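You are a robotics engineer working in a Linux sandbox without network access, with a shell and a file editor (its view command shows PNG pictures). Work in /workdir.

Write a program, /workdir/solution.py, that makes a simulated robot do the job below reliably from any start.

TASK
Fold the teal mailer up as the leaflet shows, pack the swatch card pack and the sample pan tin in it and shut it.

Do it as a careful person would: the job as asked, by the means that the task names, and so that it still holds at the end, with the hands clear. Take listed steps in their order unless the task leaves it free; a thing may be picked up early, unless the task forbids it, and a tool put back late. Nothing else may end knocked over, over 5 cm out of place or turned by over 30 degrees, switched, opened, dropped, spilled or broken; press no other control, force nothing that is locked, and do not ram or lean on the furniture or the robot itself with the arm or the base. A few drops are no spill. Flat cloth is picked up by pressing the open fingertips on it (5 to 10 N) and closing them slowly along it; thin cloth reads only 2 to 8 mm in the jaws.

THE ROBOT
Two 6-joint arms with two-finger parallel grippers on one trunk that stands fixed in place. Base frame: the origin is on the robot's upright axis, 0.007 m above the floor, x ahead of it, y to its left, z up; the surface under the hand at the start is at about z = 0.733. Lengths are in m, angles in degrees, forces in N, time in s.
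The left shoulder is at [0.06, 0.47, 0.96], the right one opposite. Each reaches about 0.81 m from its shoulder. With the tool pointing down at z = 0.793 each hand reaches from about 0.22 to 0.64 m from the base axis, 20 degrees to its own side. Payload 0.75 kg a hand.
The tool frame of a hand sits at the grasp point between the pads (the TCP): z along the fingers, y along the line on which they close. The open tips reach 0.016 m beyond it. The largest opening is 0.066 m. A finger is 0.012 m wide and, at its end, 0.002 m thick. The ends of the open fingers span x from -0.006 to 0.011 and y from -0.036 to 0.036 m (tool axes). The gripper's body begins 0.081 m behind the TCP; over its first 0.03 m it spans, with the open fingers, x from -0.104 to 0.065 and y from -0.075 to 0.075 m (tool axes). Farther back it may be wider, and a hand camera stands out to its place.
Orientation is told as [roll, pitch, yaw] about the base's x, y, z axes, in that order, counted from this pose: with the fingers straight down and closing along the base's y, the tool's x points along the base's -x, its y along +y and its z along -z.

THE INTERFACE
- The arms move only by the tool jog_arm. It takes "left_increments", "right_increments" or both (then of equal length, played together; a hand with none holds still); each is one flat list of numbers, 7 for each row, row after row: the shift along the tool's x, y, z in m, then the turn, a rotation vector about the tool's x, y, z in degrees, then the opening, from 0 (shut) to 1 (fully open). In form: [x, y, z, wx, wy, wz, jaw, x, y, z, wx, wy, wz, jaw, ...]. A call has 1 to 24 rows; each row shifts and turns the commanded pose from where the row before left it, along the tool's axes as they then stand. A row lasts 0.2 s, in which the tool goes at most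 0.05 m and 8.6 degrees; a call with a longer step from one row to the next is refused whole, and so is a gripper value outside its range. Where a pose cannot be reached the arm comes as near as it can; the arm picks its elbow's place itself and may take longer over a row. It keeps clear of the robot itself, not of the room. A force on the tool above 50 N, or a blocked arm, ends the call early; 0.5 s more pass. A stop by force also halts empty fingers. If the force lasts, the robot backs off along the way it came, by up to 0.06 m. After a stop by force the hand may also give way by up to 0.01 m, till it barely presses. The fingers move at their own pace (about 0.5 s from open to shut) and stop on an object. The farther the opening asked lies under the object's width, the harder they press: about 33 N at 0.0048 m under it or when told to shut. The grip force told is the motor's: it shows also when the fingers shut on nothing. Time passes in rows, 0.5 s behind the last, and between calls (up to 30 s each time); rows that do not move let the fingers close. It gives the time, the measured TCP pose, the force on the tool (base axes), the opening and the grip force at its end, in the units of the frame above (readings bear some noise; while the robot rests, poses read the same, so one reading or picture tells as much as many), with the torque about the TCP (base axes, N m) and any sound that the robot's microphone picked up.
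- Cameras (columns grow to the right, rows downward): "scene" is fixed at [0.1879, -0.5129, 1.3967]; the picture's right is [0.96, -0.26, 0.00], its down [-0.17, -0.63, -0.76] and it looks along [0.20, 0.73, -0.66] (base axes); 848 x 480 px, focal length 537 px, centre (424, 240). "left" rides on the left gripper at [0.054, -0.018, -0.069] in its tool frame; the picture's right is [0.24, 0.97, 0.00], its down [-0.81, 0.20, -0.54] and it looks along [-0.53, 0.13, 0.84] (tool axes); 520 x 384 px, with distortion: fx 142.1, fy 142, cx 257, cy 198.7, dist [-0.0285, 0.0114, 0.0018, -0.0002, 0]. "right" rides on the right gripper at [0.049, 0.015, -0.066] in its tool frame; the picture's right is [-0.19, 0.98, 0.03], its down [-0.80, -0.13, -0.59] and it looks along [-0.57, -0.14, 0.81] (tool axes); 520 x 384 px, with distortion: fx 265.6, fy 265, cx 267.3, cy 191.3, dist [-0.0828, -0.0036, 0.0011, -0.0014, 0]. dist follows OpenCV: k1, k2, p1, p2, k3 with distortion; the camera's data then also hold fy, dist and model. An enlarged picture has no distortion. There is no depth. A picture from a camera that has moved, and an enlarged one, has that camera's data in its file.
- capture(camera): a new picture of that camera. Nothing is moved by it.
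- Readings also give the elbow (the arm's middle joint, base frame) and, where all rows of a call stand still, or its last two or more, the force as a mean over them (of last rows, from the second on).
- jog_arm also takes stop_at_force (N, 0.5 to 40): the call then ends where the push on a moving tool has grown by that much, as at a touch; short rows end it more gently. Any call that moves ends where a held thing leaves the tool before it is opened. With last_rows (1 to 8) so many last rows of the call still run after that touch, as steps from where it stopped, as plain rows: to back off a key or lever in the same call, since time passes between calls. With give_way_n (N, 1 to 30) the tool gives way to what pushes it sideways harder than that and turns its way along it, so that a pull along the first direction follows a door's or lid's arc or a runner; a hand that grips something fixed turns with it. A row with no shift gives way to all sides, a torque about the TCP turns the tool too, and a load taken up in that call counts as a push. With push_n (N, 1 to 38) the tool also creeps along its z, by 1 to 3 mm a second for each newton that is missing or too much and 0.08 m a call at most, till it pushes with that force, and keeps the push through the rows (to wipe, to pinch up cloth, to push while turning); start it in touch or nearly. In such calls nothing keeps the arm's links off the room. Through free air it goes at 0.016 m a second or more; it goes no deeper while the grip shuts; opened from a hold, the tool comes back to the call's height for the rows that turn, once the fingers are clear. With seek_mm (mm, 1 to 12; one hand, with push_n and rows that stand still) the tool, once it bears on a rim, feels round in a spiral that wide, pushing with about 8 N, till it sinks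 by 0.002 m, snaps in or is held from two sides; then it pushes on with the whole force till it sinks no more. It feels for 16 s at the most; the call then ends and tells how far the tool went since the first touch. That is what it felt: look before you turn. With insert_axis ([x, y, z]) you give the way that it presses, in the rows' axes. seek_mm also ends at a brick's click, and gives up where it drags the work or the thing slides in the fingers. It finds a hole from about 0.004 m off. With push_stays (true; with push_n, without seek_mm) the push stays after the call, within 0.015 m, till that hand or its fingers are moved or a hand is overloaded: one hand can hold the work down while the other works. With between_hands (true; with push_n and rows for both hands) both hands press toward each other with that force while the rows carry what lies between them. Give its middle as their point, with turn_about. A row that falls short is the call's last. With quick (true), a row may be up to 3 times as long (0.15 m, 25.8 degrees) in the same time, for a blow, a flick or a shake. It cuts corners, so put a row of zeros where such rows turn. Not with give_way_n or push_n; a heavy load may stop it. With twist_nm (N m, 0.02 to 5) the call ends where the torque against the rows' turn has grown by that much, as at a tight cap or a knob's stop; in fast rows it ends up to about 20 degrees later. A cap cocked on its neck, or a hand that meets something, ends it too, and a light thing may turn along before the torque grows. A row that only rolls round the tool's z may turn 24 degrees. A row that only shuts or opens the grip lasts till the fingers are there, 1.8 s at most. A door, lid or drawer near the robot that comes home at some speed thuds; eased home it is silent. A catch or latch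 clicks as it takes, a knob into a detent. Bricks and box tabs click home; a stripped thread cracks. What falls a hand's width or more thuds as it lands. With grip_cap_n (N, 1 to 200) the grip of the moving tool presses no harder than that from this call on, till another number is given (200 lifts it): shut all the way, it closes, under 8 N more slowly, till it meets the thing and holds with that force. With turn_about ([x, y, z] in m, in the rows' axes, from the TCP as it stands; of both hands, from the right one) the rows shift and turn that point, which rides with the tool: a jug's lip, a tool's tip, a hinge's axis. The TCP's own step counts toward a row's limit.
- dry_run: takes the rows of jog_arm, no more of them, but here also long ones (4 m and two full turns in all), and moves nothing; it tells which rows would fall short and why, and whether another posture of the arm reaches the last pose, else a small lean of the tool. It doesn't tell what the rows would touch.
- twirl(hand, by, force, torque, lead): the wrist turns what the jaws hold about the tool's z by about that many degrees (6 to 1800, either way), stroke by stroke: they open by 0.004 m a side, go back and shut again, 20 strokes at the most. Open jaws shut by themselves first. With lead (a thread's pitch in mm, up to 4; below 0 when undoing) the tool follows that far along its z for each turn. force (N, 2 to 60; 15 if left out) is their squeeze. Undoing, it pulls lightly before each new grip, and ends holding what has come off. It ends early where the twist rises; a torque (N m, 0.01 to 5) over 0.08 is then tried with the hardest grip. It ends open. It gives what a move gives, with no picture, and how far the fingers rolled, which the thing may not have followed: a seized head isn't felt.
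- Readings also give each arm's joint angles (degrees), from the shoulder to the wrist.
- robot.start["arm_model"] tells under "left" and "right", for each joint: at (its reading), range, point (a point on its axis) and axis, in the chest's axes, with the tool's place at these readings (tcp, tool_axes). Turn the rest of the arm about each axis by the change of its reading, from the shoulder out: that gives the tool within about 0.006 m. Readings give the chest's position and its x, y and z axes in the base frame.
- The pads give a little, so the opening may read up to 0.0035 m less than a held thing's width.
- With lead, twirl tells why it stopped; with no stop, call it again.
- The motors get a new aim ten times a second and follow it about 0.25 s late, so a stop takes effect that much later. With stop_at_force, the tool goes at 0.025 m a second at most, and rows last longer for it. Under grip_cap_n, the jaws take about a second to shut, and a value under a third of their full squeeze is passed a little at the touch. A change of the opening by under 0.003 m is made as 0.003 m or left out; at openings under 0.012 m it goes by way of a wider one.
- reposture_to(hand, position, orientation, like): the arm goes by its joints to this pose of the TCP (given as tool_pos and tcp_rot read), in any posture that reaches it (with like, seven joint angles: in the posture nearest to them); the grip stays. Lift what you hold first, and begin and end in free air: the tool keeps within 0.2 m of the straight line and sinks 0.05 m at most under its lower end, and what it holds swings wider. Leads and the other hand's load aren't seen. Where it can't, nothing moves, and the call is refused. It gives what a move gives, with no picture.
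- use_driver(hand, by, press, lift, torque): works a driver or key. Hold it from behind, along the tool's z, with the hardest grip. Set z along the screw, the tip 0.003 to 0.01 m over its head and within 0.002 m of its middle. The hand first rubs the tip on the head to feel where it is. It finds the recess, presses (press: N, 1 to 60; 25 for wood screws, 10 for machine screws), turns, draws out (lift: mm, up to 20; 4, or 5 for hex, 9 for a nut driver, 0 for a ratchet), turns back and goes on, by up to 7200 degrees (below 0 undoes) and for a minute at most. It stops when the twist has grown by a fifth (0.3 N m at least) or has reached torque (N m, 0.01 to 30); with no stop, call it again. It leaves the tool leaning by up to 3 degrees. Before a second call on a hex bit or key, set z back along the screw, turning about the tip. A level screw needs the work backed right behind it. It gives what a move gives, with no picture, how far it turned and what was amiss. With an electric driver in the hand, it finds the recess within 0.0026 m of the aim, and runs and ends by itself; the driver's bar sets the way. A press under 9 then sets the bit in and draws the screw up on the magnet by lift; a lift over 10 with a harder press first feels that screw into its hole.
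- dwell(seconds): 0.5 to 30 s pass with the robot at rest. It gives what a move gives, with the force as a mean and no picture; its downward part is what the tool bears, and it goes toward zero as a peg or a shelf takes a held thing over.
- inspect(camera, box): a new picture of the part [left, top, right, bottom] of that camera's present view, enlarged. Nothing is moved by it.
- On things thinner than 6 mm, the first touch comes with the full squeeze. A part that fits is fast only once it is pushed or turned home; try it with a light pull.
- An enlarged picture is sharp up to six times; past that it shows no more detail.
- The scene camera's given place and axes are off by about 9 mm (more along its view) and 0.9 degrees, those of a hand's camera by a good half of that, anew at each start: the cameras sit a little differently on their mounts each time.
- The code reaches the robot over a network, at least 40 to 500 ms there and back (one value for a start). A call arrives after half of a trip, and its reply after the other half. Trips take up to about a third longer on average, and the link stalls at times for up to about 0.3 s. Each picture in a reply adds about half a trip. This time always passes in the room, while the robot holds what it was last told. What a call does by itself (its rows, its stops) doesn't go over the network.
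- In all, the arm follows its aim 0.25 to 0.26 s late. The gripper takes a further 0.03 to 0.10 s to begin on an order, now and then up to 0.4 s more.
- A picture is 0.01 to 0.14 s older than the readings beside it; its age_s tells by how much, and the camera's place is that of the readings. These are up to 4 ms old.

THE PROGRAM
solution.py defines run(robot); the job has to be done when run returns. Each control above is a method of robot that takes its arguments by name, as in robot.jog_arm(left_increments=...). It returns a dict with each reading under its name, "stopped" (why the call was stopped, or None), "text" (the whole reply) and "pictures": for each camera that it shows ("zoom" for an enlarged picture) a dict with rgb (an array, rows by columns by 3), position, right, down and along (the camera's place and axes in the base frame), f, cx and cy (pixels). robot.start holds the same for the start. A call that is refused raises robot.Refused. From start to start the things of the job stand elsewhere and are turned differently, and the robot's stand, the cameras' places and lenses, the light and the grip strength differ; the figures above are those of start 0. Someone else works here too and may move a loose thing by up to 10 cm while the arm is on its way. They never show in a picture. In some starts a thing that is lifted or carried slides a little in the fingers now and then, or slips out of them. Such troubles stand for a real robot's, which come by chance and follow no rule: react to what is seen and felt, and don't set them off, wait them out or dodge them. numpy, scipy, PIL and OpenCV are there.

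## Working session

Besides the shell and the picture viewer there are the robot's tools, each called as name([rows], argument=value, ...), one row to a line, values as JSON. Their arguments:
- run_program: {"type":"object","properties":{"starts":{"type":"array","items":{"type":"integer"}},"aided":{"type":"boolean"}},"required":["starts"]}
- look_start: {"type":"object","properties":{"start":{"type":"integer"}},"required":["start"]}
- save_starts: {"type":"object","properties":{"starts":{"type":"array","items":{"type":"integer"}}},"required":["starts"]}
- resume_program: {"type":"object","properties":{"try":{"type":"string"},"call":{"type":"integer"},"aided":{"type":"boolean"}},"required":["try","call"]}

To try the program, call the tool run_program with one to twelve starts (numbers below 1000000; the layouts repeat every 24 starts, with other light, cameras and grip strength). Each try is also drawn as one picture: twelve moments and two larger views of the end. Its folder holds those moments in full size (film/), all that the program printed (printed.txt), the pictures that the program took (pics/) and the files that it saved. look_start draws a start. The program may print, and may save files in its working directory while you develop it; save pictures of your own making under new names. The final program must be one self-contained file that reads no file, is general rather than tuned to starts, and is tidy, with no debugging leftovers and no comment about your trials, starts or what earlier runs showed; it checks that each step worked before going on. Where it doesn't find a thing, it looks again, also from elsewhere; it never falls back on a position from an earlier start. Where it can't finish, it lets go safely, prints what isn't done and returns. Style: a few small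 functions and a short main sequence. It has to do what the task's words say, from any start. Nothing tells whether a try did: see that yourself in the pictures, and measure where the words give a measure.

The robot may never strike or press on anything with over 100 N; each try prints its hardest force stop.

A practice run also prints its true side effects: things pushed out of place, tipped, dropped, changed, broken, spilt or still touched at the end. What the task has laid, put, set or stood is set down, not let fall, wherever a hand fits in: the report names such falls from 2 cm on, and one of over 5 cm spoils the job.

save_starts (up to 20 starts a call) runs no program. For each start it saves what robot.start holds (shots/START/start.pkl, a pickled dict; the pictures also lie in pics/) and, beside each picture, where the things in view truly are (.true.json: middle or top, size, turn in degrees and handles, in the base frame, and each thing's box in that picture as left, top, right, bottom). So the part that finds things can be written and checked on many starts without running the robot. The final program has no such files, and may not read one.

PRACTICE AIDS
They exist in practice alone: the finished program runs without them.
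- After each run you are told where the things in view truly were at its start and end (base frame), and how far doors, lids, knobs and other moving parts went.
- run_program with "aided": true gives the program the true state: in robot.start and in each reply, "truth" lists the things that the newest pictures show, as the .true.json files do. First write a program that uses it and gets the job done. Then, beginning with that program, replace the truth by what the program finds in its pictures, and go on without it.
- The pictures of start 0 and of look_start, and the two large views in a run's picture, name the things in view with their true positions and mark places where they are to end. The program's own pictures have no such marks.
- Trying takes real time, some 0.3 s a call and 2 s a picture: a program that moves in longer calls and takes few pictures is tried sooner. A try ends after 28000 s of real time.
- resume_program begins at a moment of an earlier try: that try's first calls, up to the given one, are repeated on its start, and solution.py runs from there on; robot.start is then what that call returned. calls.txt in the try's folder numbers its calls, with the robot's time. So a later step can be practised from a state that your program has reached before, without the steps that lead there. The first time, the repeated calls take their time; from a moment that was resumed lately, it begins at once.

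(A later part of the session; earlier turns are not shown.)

```bash
cd /workdir && cat src/d_robot.py && cat src/k_place.py
```

```text
# ---------------------------------------------------------------- moving the arms

OPEN = 66.0
TABLE = 742  # a first guess at the table's height, which the survey then measures
SAG = 3.3 * Z  # of an arm that was told to stay where it is
ERROR_SPREAD = np.array([1.5, 1, 1, 3, 2, 3, 2, 2, 2, 0.4, 0.4, 0.4, 5, 5, 5, 1, 1, 1])


def lead(q, way):
    """How far the soft joints must be commanded beyond q against their weight and friction."""
    fore = FOREARM * sin(q[1] + q[2]) + 70 * sin(q[1] + q[2] + q[4])
    reach = fore + UPPER_ARM[0] * cos(q[1]) + UPPER_ARM[2] * sin(q[1])
    friction = np.array([0.15, 0.57 + 0.00124 * reach, 0.47, 0.14, 0.23, 0.14])
    return friction * way - [0, 0.0027 * reach - 0.62, 0.0008 * fore, 0, 0.2, 0]


class Trouble(Exception):
    """A step can't be done."""


class Arm:
    """One arm: what it was told, where it should be, and how its readings differ from the truth."""

    def __init__(self, name, side, start):
        self.name, self.side = name, side
        self.error = np.zeros(18)  # joint offsets, the foot's pose, the camera's pose
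        self.way = np.zeros(6)  # which way each joint last turned
        self.jaw = 1000 * start[name + "_gripper_width"]
        self.read(start)
        self.aim = self.reading
        self.lens = View(start["pictures"][name])
        self.mount = inv(self.reading) @ self.lens.told
        self.command = pose(self.reading[:3, 3] + SAG, DOWN)

    def read(self, reply):
        self.reading = read_pose(reply, self.name)
        self.force = np.array(reply.get(self.name + "_mean force", reply[self.name + "_force"]))
        self.width = 1000 * reply[self.name + "_gripper_width"]

    def foot(self, error):
        return pose(shoulder(self.side)) @ nudge(error[6:12]) @ pose(-shoulder(self.side))

    def true_pose(self, reading, error):
        return self.foot(error) @ forward(self.side, inverse(self.side, reading) + error[:6])

    def camera_pose(self, view, error):
        return self.true_pose(view.reading, error) @ inv(view.reading) @ view.told @ nudge(error[12:])

    def now(self):
        return self.true_pose(self.reading, self.error)

    def lag(self):
        return norm((self.now() - self.aim)[:3, 3])

    def joints(self, T):
        return inverse(self.side, inv(self.foot(self.error)) @ T) - self.error[:6]

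    def row(self, T, jaw):
        """The row that takes the tool to the true pose T, leading each joint by its friction."""
        q = self.joints(T)
        self.way = np.clip(self.way + (q - self.joints(self.aim)) / 0.1, -1, 1)
        step = inv(self.command) @ forward(self.side, q + lead(q, self.way))
        step = blend(np.eye(4), step, 1 / max(1, norm(step[:3, 3]) / 49, norm(rotvec(step[:3, :3])) / 8.5))
        self.command, self.aim, self.jaw = self.command @ step, T, jaw
        return [float(v) for v in (*step[:3, 3] / 1000, *rotvec(step[:3, :3]), np.clip(jaw / OPEN, 0, 1))]

    def restart(self):
        self.command, self.aim, self.way = pose(SAG) @ self.reading, self.now(), np.zeros(6)

    def trim(self, gain):
        """Takes up a part of what the hand, in free air, is off its aim."""
        now = self.now()
        turn = rot(gain * rotvec(now[:3, :3] @ self.aim[:3, :3].T))
        self.command = pose((self.command + gain * (now - self.aim))[:3, 3], turn @ self.command[:3, :3])


class Rig:
    """Both arms and the cameras."""

    def __init__(self, robot):
        self.robot = robot
        self.arms = {1: Arm("right", 1, robot.start), -1: Arm("left", -1, robot.start)}
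        self.scene_error = np.zeros(6)
        self.clicked = False

    def play(self, paths, **options):
        """Runs side -> [(pose, jaw), ...], one entry a row."""
        count, first = max(map(len, paths.values())), 0
        while first < count:
            rows = {self.arms[s].name + "_increments":
                    [v for k in range(first, min(count, first + 24)) for v in self.arms[s].row(*path[min(k, len(path) - 1)])]
                    for s, path in paths.items()}
            self.reply = self.robot.jog_arm(**rows, **options)
            self.clicked |= "click" in self.reply["text"]
            for arm in self.arms.values():
                arm.read(self.reply)
            stop = self.reply["stopped"] or "out of reach" in self.reply["text"] and "a pose was out of reach"
            if stop:
                paths = {s: paths.get(s, [(arm.aim, arm.jaw)]) for s, arm in self.arms.items()}
                for arm in self.arms.values():
                    arm.restart()
                if "left the tool" not in stop:
                    raise Trouble(stop)
            first += int(re.search(r"row (\d+)", stop)[1]) if stop else 24

    def move(self, goals, jaws=None, step=18.0, turn=5.0, **options):
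        """Takes hands through side -> pose or list of poses, in step with each other."""
        jaws = jaws or {}
        goals = {**{s: self.arms[s].aim for s in jaws}, **goals}
        routes = {s: [self.arms[s].aim, *np.reshape(g, (-1, 4, 4))] for s, g in goals.items()}
        paths = {s: [] for s in routes}
        for k in range(1, max(map(len, routes.values()))):
            legs = {s: (r[min(k - 1, len(r) - 1)], r[min(k, len(r) - 1)]) for s, r in routes.items()}
            count = 1 + int(max(max(norm((B - A)[:3, 3]) / step, norm(rotvec(A[:3, :3].T @ B[:3, :3])) / turn)
                                for A, B in legs.values()))
            for s, (A, B) in legs.items():
                paths[s] += [(blend(A, B, (i + 1) / count), jaws.get(s, self.arms[s].jaw)) for i in range(count)]
        return self.play(paths, **options)

    def travel(self, side, goal, jaw, via=None):
        """Takes a hand through free air by its joints, so that it can turn far without meeting their ends.

        It does most of its rolling at the pose via."""
        arm = self.arms[side]
        stops = [arm.joints(arm.aim), arm.joints(goal)]
        if via is not None:
            middle = arm.joints(via)
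            stops[1:1] = [np.r_[middle[:5], np.clip(q[5] + (q[3] - middle[3]) * cos((q[4] + middle[4]) / 2), -165, 165)] for q in stops]
        steps = np.vstack([np.linspace(a, b, 2 + int(abs(b - a).max() / 4))[1:] for a, b in zip(stops, stops[1:])])
        self.move({side: [arm.true_pose(forward(side, q), arm.error) for q in steps] + [goal] * 2}, {side: jaw}, step=25, turn=6.5)
        arm.trim(0.6)

    def settle(self, side, goal, within=1.3):
        """Goes to a pose in free air, and comes at it anew while the soft joints fall short of it."""
        arm = self.arms[side]
        self.move({side: [goal] * 2})
        for gain in (0.8, 0.6, 0.5, 0.4):
            if arm.lag() < within:
                break
            arm.trim(gain)
            short = arm.true_pose(forward(side, arm.joints(goal) - np.copysign(0.25, arm.way)), arm.error)
            self.move({side: [short, short, blend(short, goal, 0.5), goal, goal]})

    def touch(self, side, goal, depth=0.0):
        """Lowers the hand to goal and up to 12 mm on, till it sinks no more; leaves it aimed depth mm under that touch."""
        arm = self.arms[side]
        self.move({side: goal}, step=4)
        for _ in range(6):
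            before = arm.now()[2, 3]
            self.move({side: pose(-2 * Z) @ arm.aim})
            if before - arm.now()[2, 3] < 0.4 and (arm.now() - arm.aim)[2, 3] > 3 and arm.force[2] > 6:
                break
        touched = arm.now()
        self.move({side: pose((touched[2, 3] - depth - arm.aim[2, 3]) * Z) @ arm.aim})
        return touched

    def withdraw(self, side):
        """Lets go of what a hand pinches, draws it back and parks it."""
        arm = self.arms[side]
        with suppress(Trouble):
            self.move({side: [arm.now()] * 3}, {side: min(arm.width + 20, OPEN) if arm.width > 1 else 0}, grip_cap_n=200)
            if arm.aim[2, 3] < 930:
                self.move({side: pose(40 * Z) @ arm.aim @ pose(-60 * Z)}, step=10)
        self.travel(side, parked(side), OPEN)

    def look(self, side, points=()):
        """A picture from a hand's camera, enlarged to these points if any are given."""
        arm = self.arms[side]
        uv, seen = arm.lens.pixels(carry(inv(arm.now() @ arm.mount @ nudge(arm.error[12:])), np.reshape(points, (-1, 3))))
        if not seen.any():
            view = arm.lens = View(self.robot.capture(camera=arm.name)["pictures"][arm.name])
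        else:
            box = [int(v) for v in (*np.maximum(uv[seen].min(0) - 12, 0), *np.minimum(uv[seen].max(0) + 12, arm.lens.size))]
            view = View(self.robot.inspect(camera=arm.name, box=box)["pictures"]["zoom"])
        view.side, view.reading = side, arm.reading
        view.pose = arm.camera_pose(view, arm.error)
        return view

    def look_from_scene(self):
        view = View(self.robot.capture(camera="scene")["pictures"]["scene"])
        view.side, view.pose = 0, view.told @ nudge(self.scene_error)
        return view

    def overview(self, table, sides, offset):
        """Pictures of the whole table from the scene camera and from raised hands, offset mm farther apart."""
        for s in sides:
            self.travel(s, parked(s), OPEN)
        views = [self.look_from_scene()]
        for pitch in (-20, 2, 25):
            self.move({s: [pose([330, -s * (230 + offset), table + 300], rot(pitch * Y) @ DOWN)] * 3 for s in sides}, step=25)
            views += [self.look(s) for s in sides]
        self.move({s: parked(s) for s in sides}, step=25)
        return views

    def calibrate(self, sightings, blank):
        """Fits the errors of arms and cameras to [(view, pose of the blank in it, covariance)]; gives the blank's pose."""
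        floor = np.diag([0.4, 0.4, 0.4, 0.1, 0.1, 0.1]) ** 2
        weights = [np.linalg.cholesky(inv(cov + floor * abs(view.side))).T for view, _, cov in sightings]
        spread = np.r_[100, 100, 15, 20, 9, 9, 15, 0.9, 0.9, 0.9, ERROR_SPREAD, ERROR_SPREAD]

        def unpack(v):
            return blank @ nudge([*v[:3], 0, 0, v[3]]), v[4:10], {1: v[10:28], -1: v[28:]}

        def misfit(v):
            placed, scene_error, errors = unpack(v)
            parts = [v / spread]
            for (view, seen, _), weight in zip(sightings, weights):
                s = view.side
                camera = self.arms[s].camera_pose(view, errors[s]) if s else view.told @ nudge(scene_error)
                off = seen @ inv(placed) @ camera
                parts.append(weight @ np.r_[off[:3, 3], rotvec(off[:3, :3])])
            return np.concatenate(parts)

        first = np.r_[np.zeros(4), self.scene_error, self.arms[1].error, self.arms[-1].error]
        result = least_squares(misfit, first, x_scale=spread, loss="soft_l1", f_scale=3, max_nfev=15)
        placed, self.scene_error, errors = unpack(result.x)
        for s, arm in self.arms.items():
            q = arm.joints(arm.aim)
            arm.error = errors[s]
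            arm.aim = arm.true_pose(forward(s, q), arm.error)
        return placed


def tool(z, y):
    """Orientation with the fingers along z, closing along y as nearly as may be."""
    x = unit(np.cross(y, z))
    return np.c_[x, np.cross(unit(z), x), unit(z)]


@cache
def hand_boxes(jaw):
    """Boxes round the fingers from their tips up, the rail, the cameras and the wrist; and points all over them."""
    boxes = np.array([[(x0, -y, z0), (x1, y, z1)] for x0, x1, y, z0, z1 in (
        (-5, 9, jaw / 2 + 7, 0, 16), (-12, 13, jaw / 2 + 15, -18, 0), (-20, 18, jaw / 2 + 23, -36, -18), (-27, 27, jaw / 2 + 26, -74, -36),
        (-20, 20, 75, -105, -74), (20, 63, 30, -100, -73), (-116, 20, 25, -139, -90), (-35, 35, 35, -220, -135))])
    return boxes, np.array([point for low, high in boxes for point in product(*np.linspace(low, high, 3).T)])


def slack(side, T, jaw=OPEN):
    """How far (mm or degrees) a hand at this pose is from the ends of the joints, the arm's foot and the platform."""
    q, points = inverse(side, T), carry(T, hand_boxes(jaw)[1])
    return min(67 - q[1], q[2] - 22, 170 - max(abs(q[2:])), q[4] - 10, 122 - q[4],
               norm((points - shoulder(side))[:, :2], axis=1).min() - 95, (points[:, ::2] - [177, 837]).max(1).min())


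def parked(side):
    return pose([300, -400 * side, 1010], DOWN)


def in_reach(side, T):
    """The pose, drawn toward the hand's parking place as far as its arm needs."""
    way = (parked(side) - T)[:3, 3] * [1, 1, 0]
    return max((pose(u * way) @ T for u in np.arange(0, 0.8, 0.03)), key=lambda T: min(slack(side, T), 2))


def survey(rig):
    """Finds the flat blank and calibrates both arms and the cameras on it."""
    def sight(view, doubt):
        fit = fit_blank(view, blank, doubt)
        return [(view, *fit)] if fit else []

    views = [View(picture) for picture in rig.robot.start["pictures"].values()]
    for offset in (0, 80, None):
        blank = search_mailer(views, {}, product(range(260, 570, 40), range(-320, 330, 40), range(0, 360, 15)), TABLE)
        sightings = []
        for s in (1, -1):
            rig.travel(-s, parked(-s), OPEN)
            middle = carry(blank, [0, 40, 0])
            spot = np.array([np.clip(middle[0], 340, 420), -s * max(-s * middle[1], -30), middle[2]])
            for dx, dy, height, roll, pitch, yaw in ((0, 60, 190, 0, 0, 0), (30, 40, 120, 40, 0, 0), (0, 0, 100, 15, -25, 40),
                                                     (-30, 0, 90, 35, 0, 90), (40, 80, 110, -10, 15, 130), (50, 20, 100, 10, 20, 50)):
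                R = rot(s * roll * X) @ rot(pitch * Y) @ rot(s * yaw * Z) @ DOWN
                rig.travel(s, in_reach(s, pose(spot + [dx, -s * dy, 0] - height * R[:, 2], R)), OPEN)
                sightings += sight(rig.look(s), 10)
            rig.travel(s, parked(s), OPEN)
            blank = rig.calibrate(sightings, blank)
        if all(sum(view.side == s for view, *_ in sightings) > 3 for s in (1, -1)):
            return rig.calibrate(sightings + sight(rig.look_from_scene(), 3), blank)
        if offset is None:
            raise Trouble("the flat mailer wasn't found")
        views = rig.overview(TABLE, (1, -1), offset)


# ---------------------------------------------------------------- making room and bringing the mailer to hand

WORKPLACE = (378, -20, -91), (388, 8, -89)  # between these x, y and yaw both hands reach all of the mailer
PIVOT = pose([0, 45, 0])
OPEN_BOX = {name: 90 for name in PANELS if name not in ("lid", "tuck", ("wing", 1), ("wing", -1))}
LOW_HANDS = np.vstack([plane_grid(np.arange(*xs, 6), np.arange(*ys, 6), 0).reshape(-1, 3) for xs, ys in (
    ((-276, 128), (-140, 152)), ((-345, 346), (-36, 25)), ((156, 205), (74, 165)))])  # where they pass low while folding
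HANDY = (abs(TABLE_GRID[..., 0] - 450) < 170) & (abs(norm(abs(TABLE_GRID[..., :2]) - shoulder(-1)[:2], axis=2) - 420) < 160)


def route(start, middle, goal):
    """Poses that shift the mailer's pivot to a spot, turn it there and shift it on to its goal."""
    first, last = place_of(start @ PIVOT), place_of(goal @ PIVOT)
    last[2] = first[2] + wrap(last[2] - first[2])
    keys = np.array([first, [*middle, first[2]], [*middle, last[2]], last])
    steps = [v for a, b in zip(keys, keys[1:]) for v in np.linspace(a, b, int(norm((b - a) / [10, 10, 3]) + 0.9), endpoint=False)]
    return np.array([laid(*v, start[2, 3]) for v in steps + [last]]) @ inv(PIVOT)


def plan(job, top):
    """The mailer's way to the place of work, as far as the leaflet allows; that place; and [(thing, spot)] to move first."""
    def weigh(place, path):
        swept = np.vstack([carry(T, rim) for T in path])
        away = distance_to(np.vstack([swept, carry(place, LOW_HANDS)]))
        cost = len(path) + 8 * max(16 - leaflet[cells(swept)].min(), 0) + 8 * max(70 - inland[cells((path @ PIVOT)[:, :3, 3])].min(), 0)
        moves = []
        for item, other in (job.items, job.items[::-1]):
            if away[cells(carry(item.pose, 1.2 * item.length * LABEL))].min() < 8 or hemmed(item, place):
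                spots = TABLE_GRID[HANDY & (away > 60) & (inland > 48) & (distance_to(other.pose[None, :3, 3]) > 110)]
                efforts = norm(spots[:, :2] - item.pose[:2, 3], axis=1) / 10 + np.maximum(80 - inland[cells(spots)], 0) / 3
                cost += 15 + efforts.min(initial=1000)
                moves += [(item, spots[efforts.argmin()])] if len(spots) else []
        return cost, path, place, moves

    def hemmed(item, place):
        return best_clasp(item.pose, cloud(place, OPEN_BOX))[0] < 4 < best_clasp(item.pose, cloud(place, {}))[0]

    inland, leaflet = distance_to(~top), distance_to(~top & (TABLE_GRID[..., 0] > 520))
    rim = cloud(np.eye(4), job.angles)
    rim, options = rim[rim[:, 2] < 30], []
    for y in {np.clip(job.frame[1, 3], -20, 20), -15, 15}:
        place = laid(385 if inland[cells(np.array([330, y]))] > 45 else 398, y, -90, job.frame[2, 3])
        goal = max((pose(-back * X) @ place for back in range(0, 86, 5)), key=lambda T: min(leaflet[cells(carry(T, rim))].min(), 16))
        middles = [*product(range(310, 421, 22), range(-160, 161, 40)), *((T @ PIVOT)[:2, 3] for T in (job.frame, goal))]
        options += [weigh(place, route(job.frame, middle, goal)) for middle in middles]
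    return min(options, key=lambda option: option[0])[1:]


def move_aside(job, item, spot, place):
    if s := pick(job, item):
        options = [laid(*spot[:2], yaw, job.frame[2, 3]) @ CLASP for yaw in range(0, 360, 15)]
        T = max(options, key=lambda T: room(s, T, cloud(place, OPEN_BOX)))
        job.rig.travel(s, pose(42 * Z) @ T, 0)
        if holds_item(job, s):
            set_down(job, s, T, 60 * Z)


def probe(job, s, T):
    """Presses the shut fingertips down at a pose on the mailer. Gives the height at which they stop."""
    job.rig.move({s: job.frame @ pose(14 * Z) @ T}, {s: 0})
    job.rig.settle(s, job.frame @ pose(7 * Z) @ T)
    job.rig.move({s: [job.frame @ pose(-1.5 * Z) @ T] * 2}, step=2)
    return job.hand(s)[2, 3]


def enter_slot(job, s, T):
    """Feels about a pose on the mailer till the shut fingertips sink into the slot there. Gives their pose in it, or None."""
    beside = probe(job, s, pose(-8 * X) @ T)
    if any(probe(job, s, pose(dx * X) @ T) < beside - 1.5 for dx in (0.3, -1.2, 1.8, 0.3, -2.7, 3.3, -4.2, 4.8)):
        return pose((beside - 3.6 - T[2, 3]) * Z) @ T


def near(A, B, mm, degrees):
    return (abs(place_of(inv(A) @ B)) < [mm, mm, degrees]).all()


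def reached(s, held, frames):
    return list(takewhile(lambda frame: slack(s, frame @ held) > 0, frames))


def slide(job, s, T, frames):
    """Takes the mailer through poses by the fingertips in its slot, making up for their play as the pictures show it."""
    rig, held = job.rig, T
    for part in (*np.array_split(frames, 1 + len(frames) // 8), *[frames[-1:]] * 6):
        if not (part := reached(s, held, part)) or near(job.frame, frames[-1], 3, 1.2):
            break
        rig.move({s: [frame @ held for frame in part]}, step=6, turn=3, stop_at_force=30)
        job.frame = track_mailer([rig.look_from_scene(), rig.look(s)], part[-1], job.angles)
        held = inv(job.frame) @ rig.arms[s].aim
        if norm((held - T)[:3, 3]) > 16:
            return
    rig.move({s: job.frame @ T}, step=3, turn=3)


def drag(job, path):
    """Slides the mailer along a path by a slot of its base, as far as one arm reaches."""
    rig = job.rig
    slots = [(s, tip([76.75 * x, 0, -0.5], tool(-Z, e * X))) for s, x, e in product((1, -1), repeat=3)]
    s, T = max(slots, key=lambda slot: len(reached(*slot, path)) + min(slack(slot[0], frame @ slot[1]) for frame in path) / 1000)
    if not (frames := reached(s, T, path)):
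        raise Trouble("the mailer lies out of reach")
    rig.travel(s, in_reach(s, job.frame @ pose(120 * Z) @ T), OPEN, parked(s))
    if job.locate(rig.look(s)) and norm((job.frame - path[0])[:2, 3]) < 15:
        if (held := enter_slot(job, s, T)) is not None:
            with suppress(Trouble):  # the fingertips may jam on the table
                slide(job, s, held, frames)
        job.shift(s, 60 * Z, step=6)


def set_out(job):
    """Brings the mailer to where both hands can work on it, with the things to pack out of the way."""
    for attempt in range(14):
        views = look_for_items(job)
        covered = (panel_at(carry(inv(job.frame), TABLE_GRID)) > 0) | (distance_to(np.array([item.pose[:3, 3] for item in job.items])) < 40)
        path, place, moves = plan(job, table_top(views, job.frame[2, 3], covered))
        if moves:
            move_aside(job, *moves[0], place)
        elif not near(path[-1], job.frame, 8 + attempt / 2, 2.5 + attempt / 5):
            drag(job, path)
        else:
            return
    raise Trouble("the mailer couldn't be brought within reach of both hands")
```

```bash
cd /workdir && cat src/c_vision.py
```

```text
# ---------------------------------------------------------------- pictures

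class View:
    """A picture with its lens model and the camera's pose."""

    def __init__(self, picture):
        self.lens = picture
        u, _, v = np.linalg.svd(np.c_[picture["right"], picture["down"], picture["along"]])
        self.told = self.pose = pose(1000 * np.array(picture["position"]), u @ v)
        self.rgb = cv2.GaussianBlur(picture["rgb"].astype(np.float32), (0, 0), 0.8)
        red, cyan = self.rgb[..., 0], self.rgb[..., 1:].mean(2)
        self.teal = (cyan - red) / (cyan + 15) > 0.2
        self.dark = (self.rgb.max(2) < 70) & ~self.teal
        bright = self.rgb.max(2)
        drab = np.uint8((2 * bright - self.rgb.min(2) < 0.6 * np.percentile(bright[::4, ::4], 90)) & ~self.teal)
        self.robot = cv2.dilate(cv2.erode(drab, np.ones((7, 7))), np.ones((11, 11))) > 0
        self.card = np.where(self.robot, 0, np.where(self.teal, 1, -1)).astype(np.float32)  # yes, no or hidden
        self.size = np.array(self.teal.shape[::-1])

    def pixels(self, local):
        """Pixels of points in the camera's frame, and which of them are in the picture."""
        nearest = norm(local[:, :2], axis=1) * self.lens["f"] / (0.62 * norm(self.size)) + 1  # of what is in view
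        xy = local[:, :2] / np.maximum(local[:, 2], nearest)[:, None]
        seen = local[:, 2] > nearest
        if "dist" in self.lens:
            k1, k2, p1, p2, _ = self.lens["dist"]
            x, y = xy.T
            r2 = x * x + y * y
            seen &= r2 < 4
            gain = 1 + k1 * r2 + k2 * r2 ** 2
            xy = np.c_[x * gain + 2 * p1 * x * y + p2 * (r2 + 2 * x * x),
                       y * gain + 2 * p2 * x * y + p1 * (r2 + 2 * y * y)]
        uv = xy * [self.lens["f"], self.lens.get("fy", self.lens["f"])] + [self.lens["cx"] - 0.5, self.lens["cy"] - 0.5]
        return uv, seen & (uv > 3).all(1) & (uv < self.size - 4).all(1)

    def project(self, points):
        return self.pixels(carry(inv(self.pose), points))

    def sample(self, image, uv, seen):
        """The image's values at these pixels, and zero where they aren't seen."""
        u, v = np.where(seen[:, None], uv + 0.5, 0).astype(int).T
        return (image[v, u].T * seen).T

    def evidence(self):
        """+1 on teal card, -1 on anything else, 0 where the robot may be in the way."""
        return np.where(self.teal, 1.0, np.where(self.dark, 0.0, -1.0))

    def profiles(self, local, tangents, normals, reach):
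        """Colours across model edges (camera frame): pixels, image normals, offsets, colours, which are seen."""
        uv, seen = self.pixels(local)
        along = self.pixels(local + tangents)[0] - uv
        across = np.c_[along[:, 1], -along[:, 0]] / (norm(along, axis=1, keepdims=True) + 1e-9)
        across *= np.sign(((self.pixels(local + normals)[0] - uv) * across).sum(1))[:, None]
        offsets = np.arange(-reach, reach + 0.1, 0.5)
        grid = np.clip(uv[:, None] + across[:, None] * offsets[:, None], -10, 2000).astype(np.float32)
        colours = cv2.remap(self.rgb, grid[..., 0], grid[..., 1], cv2.INTER_LINEAR, borderMode=cv2.BORDER_REPLICATE)
        return uv, across, offsets, colours, seen


def plane_grid(xs, ys, z):
    x, y = np.meshgrid(xs, ys, indexing="ij")
    return np.stack([x, y, np.full(x.shape, z)], -1).astype(float)


def match_rim(view, blank, reach):
    """Finds the flat blank's rim (blank: its pose in the camera's frame) within reach pixels of where it should be."""
    turn = blank[:3, :3].T
    uv, across, offsets, colours, found = view.profiles(
        carry(blank, RIM), np.cross(Z, RIM_NORMALS) @ turn, RIM_NORMALS @ turn, reach + 5)
    around = (cv2.dilate(view.teal.astype(np.uint8), np.ones((21, 21))) > 0) & ~view.teal & ~view.dark
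    teal, table = np.median(view.rgb[view.teal][::7], 0), unit(np.median(view.rgb[around][::3], 0))
    axis = teal - table * (teal @ table)
    level = colours @ axis / (axis @ teal)
    drop = level[:, :-2] - level[:, 2:]
    rows, k = np.arange(len(RIM)), 8 + drop[:, 8:-8].argmax(1)
    window = np.arange(-5, 6)
    weight = np.maximum(drop[rows[:, None], k[:, None] + window] - 0.3 * drop[rows, k][:, None], 0)
    shift = offsets[k + 1] + 0.5 * (weight @ window) / (weight.sum(1) + 1e-9)
    found &= (level[rows, k - 7] > 0.4) & (level[rows, k + 9] < 0.25) & (colours[rows, k + 9].max(1) > 80)
    return found, (uv + across * shift[:, None])[found], across[found]


def fit_blank(view, blank, doubt):
    """Pose of the flat blank in the camera's frame with its covariance, from a guess up to doubt degrees off."""
    if view.teal.sum() < 1500:
        return None
    guess = inv(view.pose) @ blank
    probes = carry(guess, np.vstack([RIM[::2] + d * RIM_NORMALS[::2] for d in (-18, -6, 6, 18)]))
    expected, evidence = np.where(on_blank(carry(inv(guess), probes)), 1, -1), view.evidence()

    def agreement(turn):
        uv, seen = view.pixels(probes @ turn.T)
        return (view.sample(evidence, uv, seen) * expected - 0.5 * seen).sum()

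    steps = np.arange(-doubt, doubt + 0.1, max(1.0, doubt / 7))
    fit = pose(R=max((rot([a, b, 0]) for a in steps for b in steps), key=agreement)) @ guess
    for reach in (12, 8, 4, 2):
        found, uv, across = match_rim(view, fit, reach)
        if found.sum() < 70:
            return None
        result = least_squares(lambda v: ((view.pixels(carry(nudge(v) @ fit, RIM[found]))[0] - uv) * across).sum(1),
                               np.zeros(6), loss="cauchy", f_scale=reach / 4, max_nfev=12)
        fit = nudge(result.x) @ fit
    if np.median(abs(result.fun)) > 0.45:
        return None
    return fit, inv(result.jac.T @ result.jac + 1e-6 * np.eye(6))


def match_edges(view, poses, reach):
    """Seeks the edges of the mailer (poses: its panels' in the camera's frame) within reach pixels.

    Gives (panels, points, pixels, image normals) of those found, how far off each was, and how many were missed."""
    panels, points, along, out = visible_edges(poses)
    uv, across, offsets, colours, seen = view.profiles(fold(poses, panels, points), along, out, reach + 4)
    grid = np.clip(uv[:, None] + across[:, None] * offsets[:, None], -10, 2000).astype(np.float32)
    card = cv2.remap(view.card, grid[..., 0], grid[..., 1], cv2.INTER_NEAREST)
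    ends = card[:, 6:-10] - card[:, 7:-9] == 2
    rows, k = np.arange(len(uv)), 8 + np.where(ends, abs(offsets[8:-8]), np.inf).argmin(1)
    seen &= card[:, abs(offsets) <= 2].all(1) & (norm(uv - view.size / 2, axis=1) < 1.2 * view.lens["f"])
    found = seen & ends.any(1)
    window = colours[rows[:, None], k[:, None] + np.arange(-6, 5)]
    step = window[:, :1] - window[:, -1:]
    share = np.clip(((window - window[:, -1:]) * step).sum(2) / ((step ** 2).sum(2) + 1), 0, 1)
    shift = offsets[k] - 3.25 + 0.5 * share.sum(1)
    return (panels[found], points[found], (uv + across * shift[:, None])[found], across[found]), shift[found], (seen & ~found).sum()


def coverage(view, corners):
    """How many more pixels of the mailer's silhouette (corners: its panels' in the camera's frame) are teal than are not."""
    uv = np.int32(np.clip(view.pixels(corners)[0] + 0.5, -3000, 3000))
    low, high = np.clip([uv.min(0), uv.max(0)], 0, view.size - 1)
    card = view.card[low[1]:high[1] + 1, low[0]:high[0] + 1]
    mask = np.zeros(card.shape, np.uint8)
    for k in range(len(PANELS)):
        cv2.fillPoly(mask, [np.int32(uv[CORNER_PANELS == k] - low)], 1)
    return (mask * card).sum()


def climb(score, v, free, steps):
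    """Raises a score by stepping the free entries of v."""
    best = score(v)
    for step in steps:
        before = None
        while best != before:
            before = best
            for change in np.vstack([step * np.eye(len(v))[free], -step * np.eye(len(v))[free]]):
                if (value := score(v + change)) > best:
                    best, v = value, v + change
    return v


def search_mailer(views, angles, guesses, table):
    """The mailer's rough pose: the one, from the best of some guesses (x, y, yaw), that covers the teal in the pictures."""
    def score(v):
        return sum(coverage(view, carry(inv(view.pose) @ laid(*v, table), corners)) / view.lens["f"] ** 2 for view in views)

    corners = fold(stack(np.eye(4), angles), CORNER_PANELS, CORNERS)
    best = sorted(guesses, key=score)[-15:]
    return laid(*max((climb(score, np.array(v, float), range(3), (16, 8, 4, 2, 1)) for v in best), key=score), table)


def track_mailer(views, frame, angles):
    """The pose, near a given one, at which the mailer is teal within its edges and not around them."""
    def score(v):
        return sum(view.sample(view.card, *view.project(carry(laid(*v, frame[2, 3]), points))) for view in views) @ signs

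    within, around = (np.vstack([cloud(np.eye(4), angles, sign * inset) for inset in (3, 7, 12)]) for sign in (1, -1))
    around = around[(around[:, 2] < 5) & ~on_blank(around)]
    points, signs = np.vstack([within, around]), np.r_[np.ones(len(within)), -np.ones(len(around))]
    best = sorted(place_of(frame) + list(product((-18, 0, 18), (-18, 0, 18), (-10, 0, 10))), key=score)[-6:]
    return laid(*max((climb(score, v, range(3), (8, 4, 2, 1, 0.5)) for v in best), key=score), frame[2, 3])


def fit_mailer(view, frame, angles, doubts):
    """Fits the mailer's place to a picture, and the creases named in doubts, which may be about that many degrees off.

    Gives the frame, the angles and the share of its edges that were found."""
    spread = np.r_[40, 40, 1, 0.6, 0.6, 15, list(doubts.values())]
    start = inv(view.pose) @ frame
    pixel = norm(start[:3, 3]) / view.lens["f"]

    def bent(v):
        return {**angles, **{name: angles[name] + d for name, d in zip(doubts, v[6:])}}

    def poses(v):
        return stack(start @ nudge(v), bent(v))

    def by_shape(v):
        return coverage(view, fold(poses(v), CORNER_PANELS, CORNERS)) * pixel ** 2 / 30 - 2 * ((v / spread) ** 2).sum()

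    def by_edges(v):
        _, shifts, missed = match_edges(view, poses(v), 4)
        return (1 - (shifts / 4) ** 2).sum() - missed / 2 + by_shape(v)

    def refine(v, reaches):
        for reach in reaches:
            (panels, points, uv, across), _, _ = match_edges(view, poses(v), reach)

            def misfit(w):
                off = ((view.pixels(fold(poses(w), panels, points))[0] - uv) * across).sum(1) / (reach / 3)
                return np.r_[0.6 * np.sign(off) * np.sqrt(np.log1p(off ** 2)), w / spread]
            v = least_squares(misfit, v + 1e-3, x_scale=spread, max_nfev=200, method="lm", ftol=1e-3).x
        return v

    free = np.flatnonzero(spread > 10)
    v = climb(by_shape, np.zeros(len(spread)), free, (16, 8, 4, 2, 1))
    for _ in range(2):
        for k in free[3:]:
            v = max([v] + [np.r_[v[:k], d, v[k + 1:]] for d in np.arange(-25 - angles[list(doubts)[k - 6]], 31, 3)], key=by_edges)
        v = max((refine(np.r_[v[0], v[1] + d, v[2:]], (6, 4, 2)) for d in (-7, 0, 7)), key=by_edges)
    _, shifts, missed = match_edges(view, poses(v), 2)
    return frame @ nudge(v[:6] * [1, 1, 0, 0, 0, 1]), bent(v), len(shifts) / (len(shifts) + missed + 10)


# ---------------------------------------------------------------- finding the things to pack and the free table

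LABEL = plane_grid(np.linspace(-0.27, 0.27, 28), np.linspace(-0.45, 0.45, 46), 0.24).reshape(-1, 3)  # in a thing's lengths
PAINTS = np.array([(240, 240, 235), (70, 150, 215), (85, 85, 220), (243, 230, 95), (243, 185, 95), (235, 90, 120), (238, 85, 70)])
LABEL_COLOURS = PAINTS[np.where(abs(LABEL[:, 0] - 0.12) < 0.12, np.floor(LABEL[:, 1] / 0.146 + 4).astype(int) % 7, 0)]
Item = namedtuple("Item", "match pose length")


def fit_item(view, guesses, table):
    """Fits the label, with its row of paint swatches, that the things to pack bear; guesses are (x, y, yaw)."""
    def match(v):
        colours = view.sample(view.rgb, *view.project(carry(laid(*v[:3], table), LABEL * v[3])))
        hues = [c / (c.max(1, keepdims=True) + 15) for c in (colours, LABEL_COLOURS)]
        seen, known = (unit((hue - hue.mean(0)).ravel()) for hue in hues)
        return seen @ known - ((v[3] - 74) / 70) ** 2

    v = climb(match, max((np.r_[guess, 74] for guess in guesses), key=match), range(4), (6, 3, 1.5, 0.7))
    return Item(match(v), laid(*v[:3], table), v[3])


def find_items(views, table):
    """The two things to pack, as far as they are seen."""
    grid, found, items = plane_grid(np.arange(150, 800, 3), np.arange(-700, 700, 3), table + 18), [], []
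    for view in views:
        red, green, blue = view.sample(view.rgb, *view.project(grid.reshape(-1, 3))).T.reshape(3, *grid.shape[:2])
        blueness = cv2.blur(blue - np.maximum(red, green), (3, 3))
        peaks = (blueness == cv2.dilate(blueness, np.ones((21, 21)))) & (blueness > 12)
        for spot in grid[peaks][np.argsort(-blueness[peaks])[:6]]:
            found.append(fit_item(view, [(*(spot - rot(yaw * Z) @ [9, -16, 0])[:2], yaw) for yaw in range(0, 360, 15)], table))
    for item in sorted(found, key=lambda item: -item.match):
        if item.match > 0.65 and all(norm((item.pose - other.pose)[:2, 3]) > 35 for other in items):
            items.append(item)
    return items[:2]


CELL = 8
TABLE_GRID = plane_grid(np.arange(0, 900, CELL), np.arange(-760, 760, CELL), 0)


def cells(points):
    return tuple(np.clip((points[..., :2] - TABLE_GRID[0, 0, :2]) / CELL + 0.5, 0, np.array(TABLE_GRID.shape[:2]) - 1).astype(int).T)


def distance_to(marked):
    """How far each cell of the table's grid is from the marked cells, or from a list of points."""
    grid = np.ones(TABLE_GRID.shape[:2], np.uint8)
    grid[marked if marked.dtype == bool else cells(marked)] = 0
    return CELL * cv2.distanceTransform(grid, cv2.DIST_L2, 5)


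def beyond_sides(steps):
    """The cells that lie, to the left or right, outside a long straight line of these cells."""
    ahead, beyond = TABLE_GRID[..., 0] - 500, np.zeros_like(steps)
    for s, slope in product((1, -1), np.arange(-0.33, 0.34, 0.03)):
        lane = np.maximum((s * TABLE_GRID[..., 1] - slope * ahead) / CELL, 0).astype(int)
        lengths = CELL * np.bincount(lane[steps & (lane > 0) & (abs(ahead) < 220)])
        beyond |= lane > np.flatnonzero(lengths > 250).min(initial=lane.max())
    return beyond


def table_top(views, table, covered):
    """The cells that look like the table round the covered cells, join up with those and lie within its side edges."""
    apart, votes, steps = distance_to(covered).ravel(), np.zeros(covered.size), np.zeros(covered.shape)
    for view in views:
        uv, seen = view.project(TABLE_GRID.reshape(-1, 3) + table * Z)
        seen &= ~view.sample(view.robot, uv, seen)
        rgb, ring = view.sample(view.rgb, uv, seen), seen & (apart > 10) & (apart < 70)
        if ring.sum() > 60:
            off = np.log((rgb + 10) / np.median(rgb[ring] + 10, 0))
            votes += seen * np.where((off.std(1) < 0.06) & (abs(off.mean(1)) < 0.28), 1, -1.2)
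        plain = np.log(cv2.medianBlur(np.uint8(rgb).reshape(*covered.shape, 3), 5) + 10.0)
        step = cv2.morphologyEx(plain, cv2.MORPH_GRADIENT, np.ones((1, 3))).max(2) > 0.055
        steps += cv2.erode(np.uint8(seen & (apart > 10)).reshape(covered.shape), np.ones((5, 5))) * np.where(step, 1, -0.9)
    top = cv2.medianBlur(np.uint8((votes > 0) | (apart < 17)).reshape(covered.shape), 5)
    top[beyond_sides(steps > 0) & ~covered] = 0
    parts = cv2.connectedComponents(top)[1]
    return np.isin(parts, parts[covered]) & (parts > 0)
```

```bash
cd /workdir && cat src/b_model.py && cat mk.sh final.sh lx && ls dev && cat dev/lab.py 2>/dev/null | head -150
```

```text
# ---------------------------------------------------------------- the mailer: x to its right, y to its lid, z up

CARD = 3.0


def build_panels():
    """name -> (parent, a point of the crease, the way out from it, outline), all on the flat blank."""
    def both(half):
        return half + [(-x, y) for x, y in half[::-1]]

    ear = [(80, 54.8), (124, 54.8), (127, 58), (127, 92), (102, 106.5), (80, 107.8)]
    wing = [(72, 113), (80, 114), (90, 118.5), (100, 127), (110, 138.5), (120.5, 153.5), (120.5, 185.5), (72, 202.7)]
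    tuck = [(67.3, 209.3), (67.3, 242), (65.8, 249.7), (61.4, 256.1), (55, 260.5), (47.3, 262)]
    panels = {
        "base": (None, (0, 0), (0, 0), both([(83.3, -51.5), (83.3, 51.5)])),
        "front": ("base", (0, -51.5), (0, -1), both([(4, -99), (9, -103), (11, -109.3), (80, -109.3), (80, -51.5)])),
        "back": ("base", (0, 51.5), (0, 1), both([(80, 51.5), (80, 109.4)])),
        "lid": ("back", (0, 109.4), (0, 1), both([(72, 109.4), (72, 209.3)])),
        "tuck": ("lid", (0, 209.3), (0, 1), both(tuck)),
    }
    for s in (1, -1):
        for name, parent, x, outline in (
                ("front ear", "front", 80, [(x, -y) for x, y in ear[::-1]]),
                ("back ear", "back", 80, ear),
                ("wing", "lid", 72, wing),
                ("outer", "base", 83.3, [(83.3, -52.8), (141.3, -52.8), (141.3, 52.8), (83.3, 52.8)]),
                ("top", ("outer", s), 141.3, [(141.3, -48.7), (148.1, -48.5), (148.1, 48.5), (141.3, 48.7)]),
                ("inner", ("top", s), 148.1, [(148.1, -48.5), (203, -45.7), (203, 45.7), (148.1, 48.5)])):
            panels[name, s] = (parent, (s * x, 0), (s, 0), [(s * u, v) for u, v in outline[::s]])
    return {name: (parent, np.array([*at, CARD / 2]), np.array([*out, 0.0]), np.array(outline, float))
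            for name, (parent, at, out, outline) in panels.items()}


PANELS = build_panels()


def panel_poses(angles):
    """Where each panel of the flat blank is carried to in the mailer's frame, for these crease angles."""
    poses = {}
    for name, (parent, at, out, _) in PANELS.items():
        R = rot(angles.get(name, 0) * np.array([out[1], -out[0], 0]))
        poses[name] = poses[parent] @ pose(at - R @ at, R) if parent else np.eye(4)
    return poses


def inside(outline, points):
    x, y = points[..., :1], points[..., 1:2]
    (x0, y0), (x1, y1) = outline.T, np.roll(outline, -1, 0).T
    return (((y0 > y) != (y1 > y)) & (x < x0 + (y - y0) * (x1 - x0) / (y1 - y0 + 1e-12))).sum(-1) % 2 == 1


def on_blank(points):
    return np.any([inside(outline, points) for *_, outline in PANELS.values()], 0)


def rim_samples(outline, pitch):
    """Points along an anticlockwise outline, with their outward normals."""
    points, normals = [], []
    for a, b in zip(outline, np.roll(outline, -1, 0)):
        count = int(norm(b - a) / pitch)
        for k in range(count):
            points.append([*(a + (b - a) * (k + 0.5) / count), 0])
            normals.append(unit([b[1] - a[1], a[0] - b[0], 0]))
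    return np.array(points), np.array(normals)


def blank_rim():
    points, normals = map(np.vstack, zip(*(rim_samples(outline, 5) for *_, outline in PANELS.values())))
    free = ~on_blank(points + 6 * normals) & ~((abs(points[:, 0]) > 200) & (abs(points[:, 1]) < 14))
    return points[free] + CARD * Z, normals[free]


RIM, RIM_NORMALS = blank_rim()


def draw_blank():
    """The flat blank in cells of a quarter mm: 0 beside it, else the number of the panel."""
    numbers = np.zeros((2200, 2200), np.uint8)
    for k, (*_, outline) in enumerate(PANELS.values()):
        cv2.fillPoly(numbers, [np.int32(4 * outline[:, ::-1] + 1100.5)], k + 1)
    return numbers


BLANK = draw_blank()


def panel_at(points):
    i, j = np.clip(4 * points.T[:2] + 1100.5, 0, 2199).astype(int)
    return BLANK[i, j].T


EDGE_PANELS, EDGE_POINTS, EDGE_NORMALS = map(np.array, zip(*(
    (k, point + z * Z, normal) for z in (0, CARD) for k, (*_, outline) in enumerate(PANELS.values())
    for point, normal in zip(*rim_samples(outline, 5)))))
CORNER_PANELS, CORNERS = map(np.array, zip(*(
    (k, (*corner, CARD / 2)) for k, (*_, outline) in enumerate(PANELS.values())
    for a, b in zip(outline, np.roll(outline, -1, 0)) for corner in np.linspace(a, b, 1 + int(norm(b - a) / 35), endpoint=False))))


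def fold(poses, panels, points):
    """Carries points of the flat blank along with their panels."""
    return np.einsum("nij,nj->ni", poses[panels, :3, :3], points) + poses[panels, :3, 3]


def stack(frame, angles):
    return frame @ np.array(list(panel_poses(angles).values()))


def cloud(frame, angles, inset=0):
    """Points along the edges of all panels."""
    return fold(stack(frame, angles), EDGE_PANELS[::5], (EDGE_POINTS - inset * EDGE_NORMALS)[::5])


def cast(poses, rays):
    """How far along rays from the origin the mailer is first met, and whether it is teal there."""
    depth, teal = np.full(len(rays), np.inf), np.zeros(len(rays), bool)
    for k, back in enumerate(inv(poses)):
        eye, way = back[:3, 3], rays @ back[:3, :3].T
        enter, leave = np.sort((np.array([[0], [CARD]]) - eye[2]) / (way[:, 2] + 1e-9), 0)
        t = np.array([enter, np.clip(1.01, enter, leave), leave])
        met = panel_at(eye + t[..., None] * way)
        t = np.where((met == k + 1) & (t > 0), t, np.inf).min(0)
        teal, depth = np.where(t < depth, met[0] > 0, teal), np.minimum(t, depth)
    return depth, teal


def visible_edges(poses):
    """Where teal is seen to end from the origin: the panels, the points on the flat blank, and the ways along and out."""
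    at = fold(poses, EDGE_PANELS, EDGE_POINTS)
    along = fold(poses, EDGE_PANELS, EDGE_POINTS + np.cross(Z, EDGE_NORMALS)) - at
    out = np.cross(at, along)
    out /= norm(out, axis=1, keepdims=True)
    depth, teal = (v.reshape(4, -1) for v in cast(poses, np.vstack([at + d * out for d in (-2, -0.3, 0.3, 2)])))
    seen = (depth[1:3].min(0) > 0.985) & (teal[0] == teal[1]) & (teal[1] != teal[2]) & (teal[2] == teal[3])
    return EDGE_PANELS[seen], EDGE_POINTS[seen], along[seen], np.where(teal[:1].T, out, -out)[seen]


#!/bin/bash
# usage: mk.sh <<EOF (run function) EOF ; mk.sh - reuses the last one
cd /workdir; [ "$1" = "-" ] || cat > dev/last_run.py
cat src/[a-y]_*.py dev/devtools.py dev/last_run.py dev/tail.py > solution.py; python3 -m py_compile solution.py && { [ -n "$NOSMOKE" ] || python3 dev/smoke.py; }
#!/bin/bash
python - <<'P'
import glob,re,ast
s='\n\n\n'.join(open(f).read().strip('\n') for f in sorted(glob.glob('/workdir/src/[a-y]_*.py')))+'\n'
s=re.sub(r'\n{4,}','\n\n\n',s); open('/workdir/solution.py','w').write(s)
t=ast.parse(s)
used={n.id for n in ast.walk(t) if isinstance(n,ast.Name) and isinstance(n.ctx,ast.Load)}|{n.attr for n in ast.walk(t) if isinstance(n,ast.Attribute) and isinstance(n.ctx,ast.Load)}
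defs={n.name for n in ast.walk(t) if isinstance(n,(ast.FunctionDef,ast.ClassDef))}|{n.id for n in ast.walk(t) if isinstance(n,ast.Name) and isinstance(n.ctx,ast.Store)}|{a.asname or a.name for n in ast.walk(t) if isinstance(n,(ast.Import,ast.ImportFrom)) for a in n.names}|{n.arg for n in ast.walk(t) if isinstance(n,ast.arg)}
import builtins
print('unused',defs-used,'undefined',{n.id for n in ast.walk(t) if isinstance(n,ast.Name)}-defs-set(dir(builtins)),'lines',s.count('\n'),'longest',max(map(len,s.split('\n'))))
P
#!/bin/bash
# lx RUN START from to
grep -v '^#' /workdir/runs/$1_start$2/log.txt | awk -v a=$3 -v b=$4 '$1>=a && $1<=b' | cut -c1-${5:-130}
a1.py
a2.py
a3.py
a4.py
at.py
audit.py
cal1.py
cal2.py
calls.py
coll.py
d56.py
devtools.py
ends.py
ends2.py
env.py
final.pkl
geom0.py
last_run.py
lib0.py
looks.py
low.py
low2.py
low3.py
mont.py
o.png
ortho.py
poses.json
rect.py
region.py
region2.py
run054.py
smoke.py
startviews.pkl
startviews.py
sub.py
t1.py
t2.py
t3.py
t4.py
t5.py
t6.py
t7.py
t_back.py
t_final.py
t_final2.py
t_hold.py
t_items.py
t_latch.py
t_map.py
t_map2.py
t_map3.py
t_map4.py
t_plan.py
t_push.py
t_raise.py
t_search.py
t_seek.py
t_slide.py
t_slide2.py
tail.py
vis.py
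vis1.py
```

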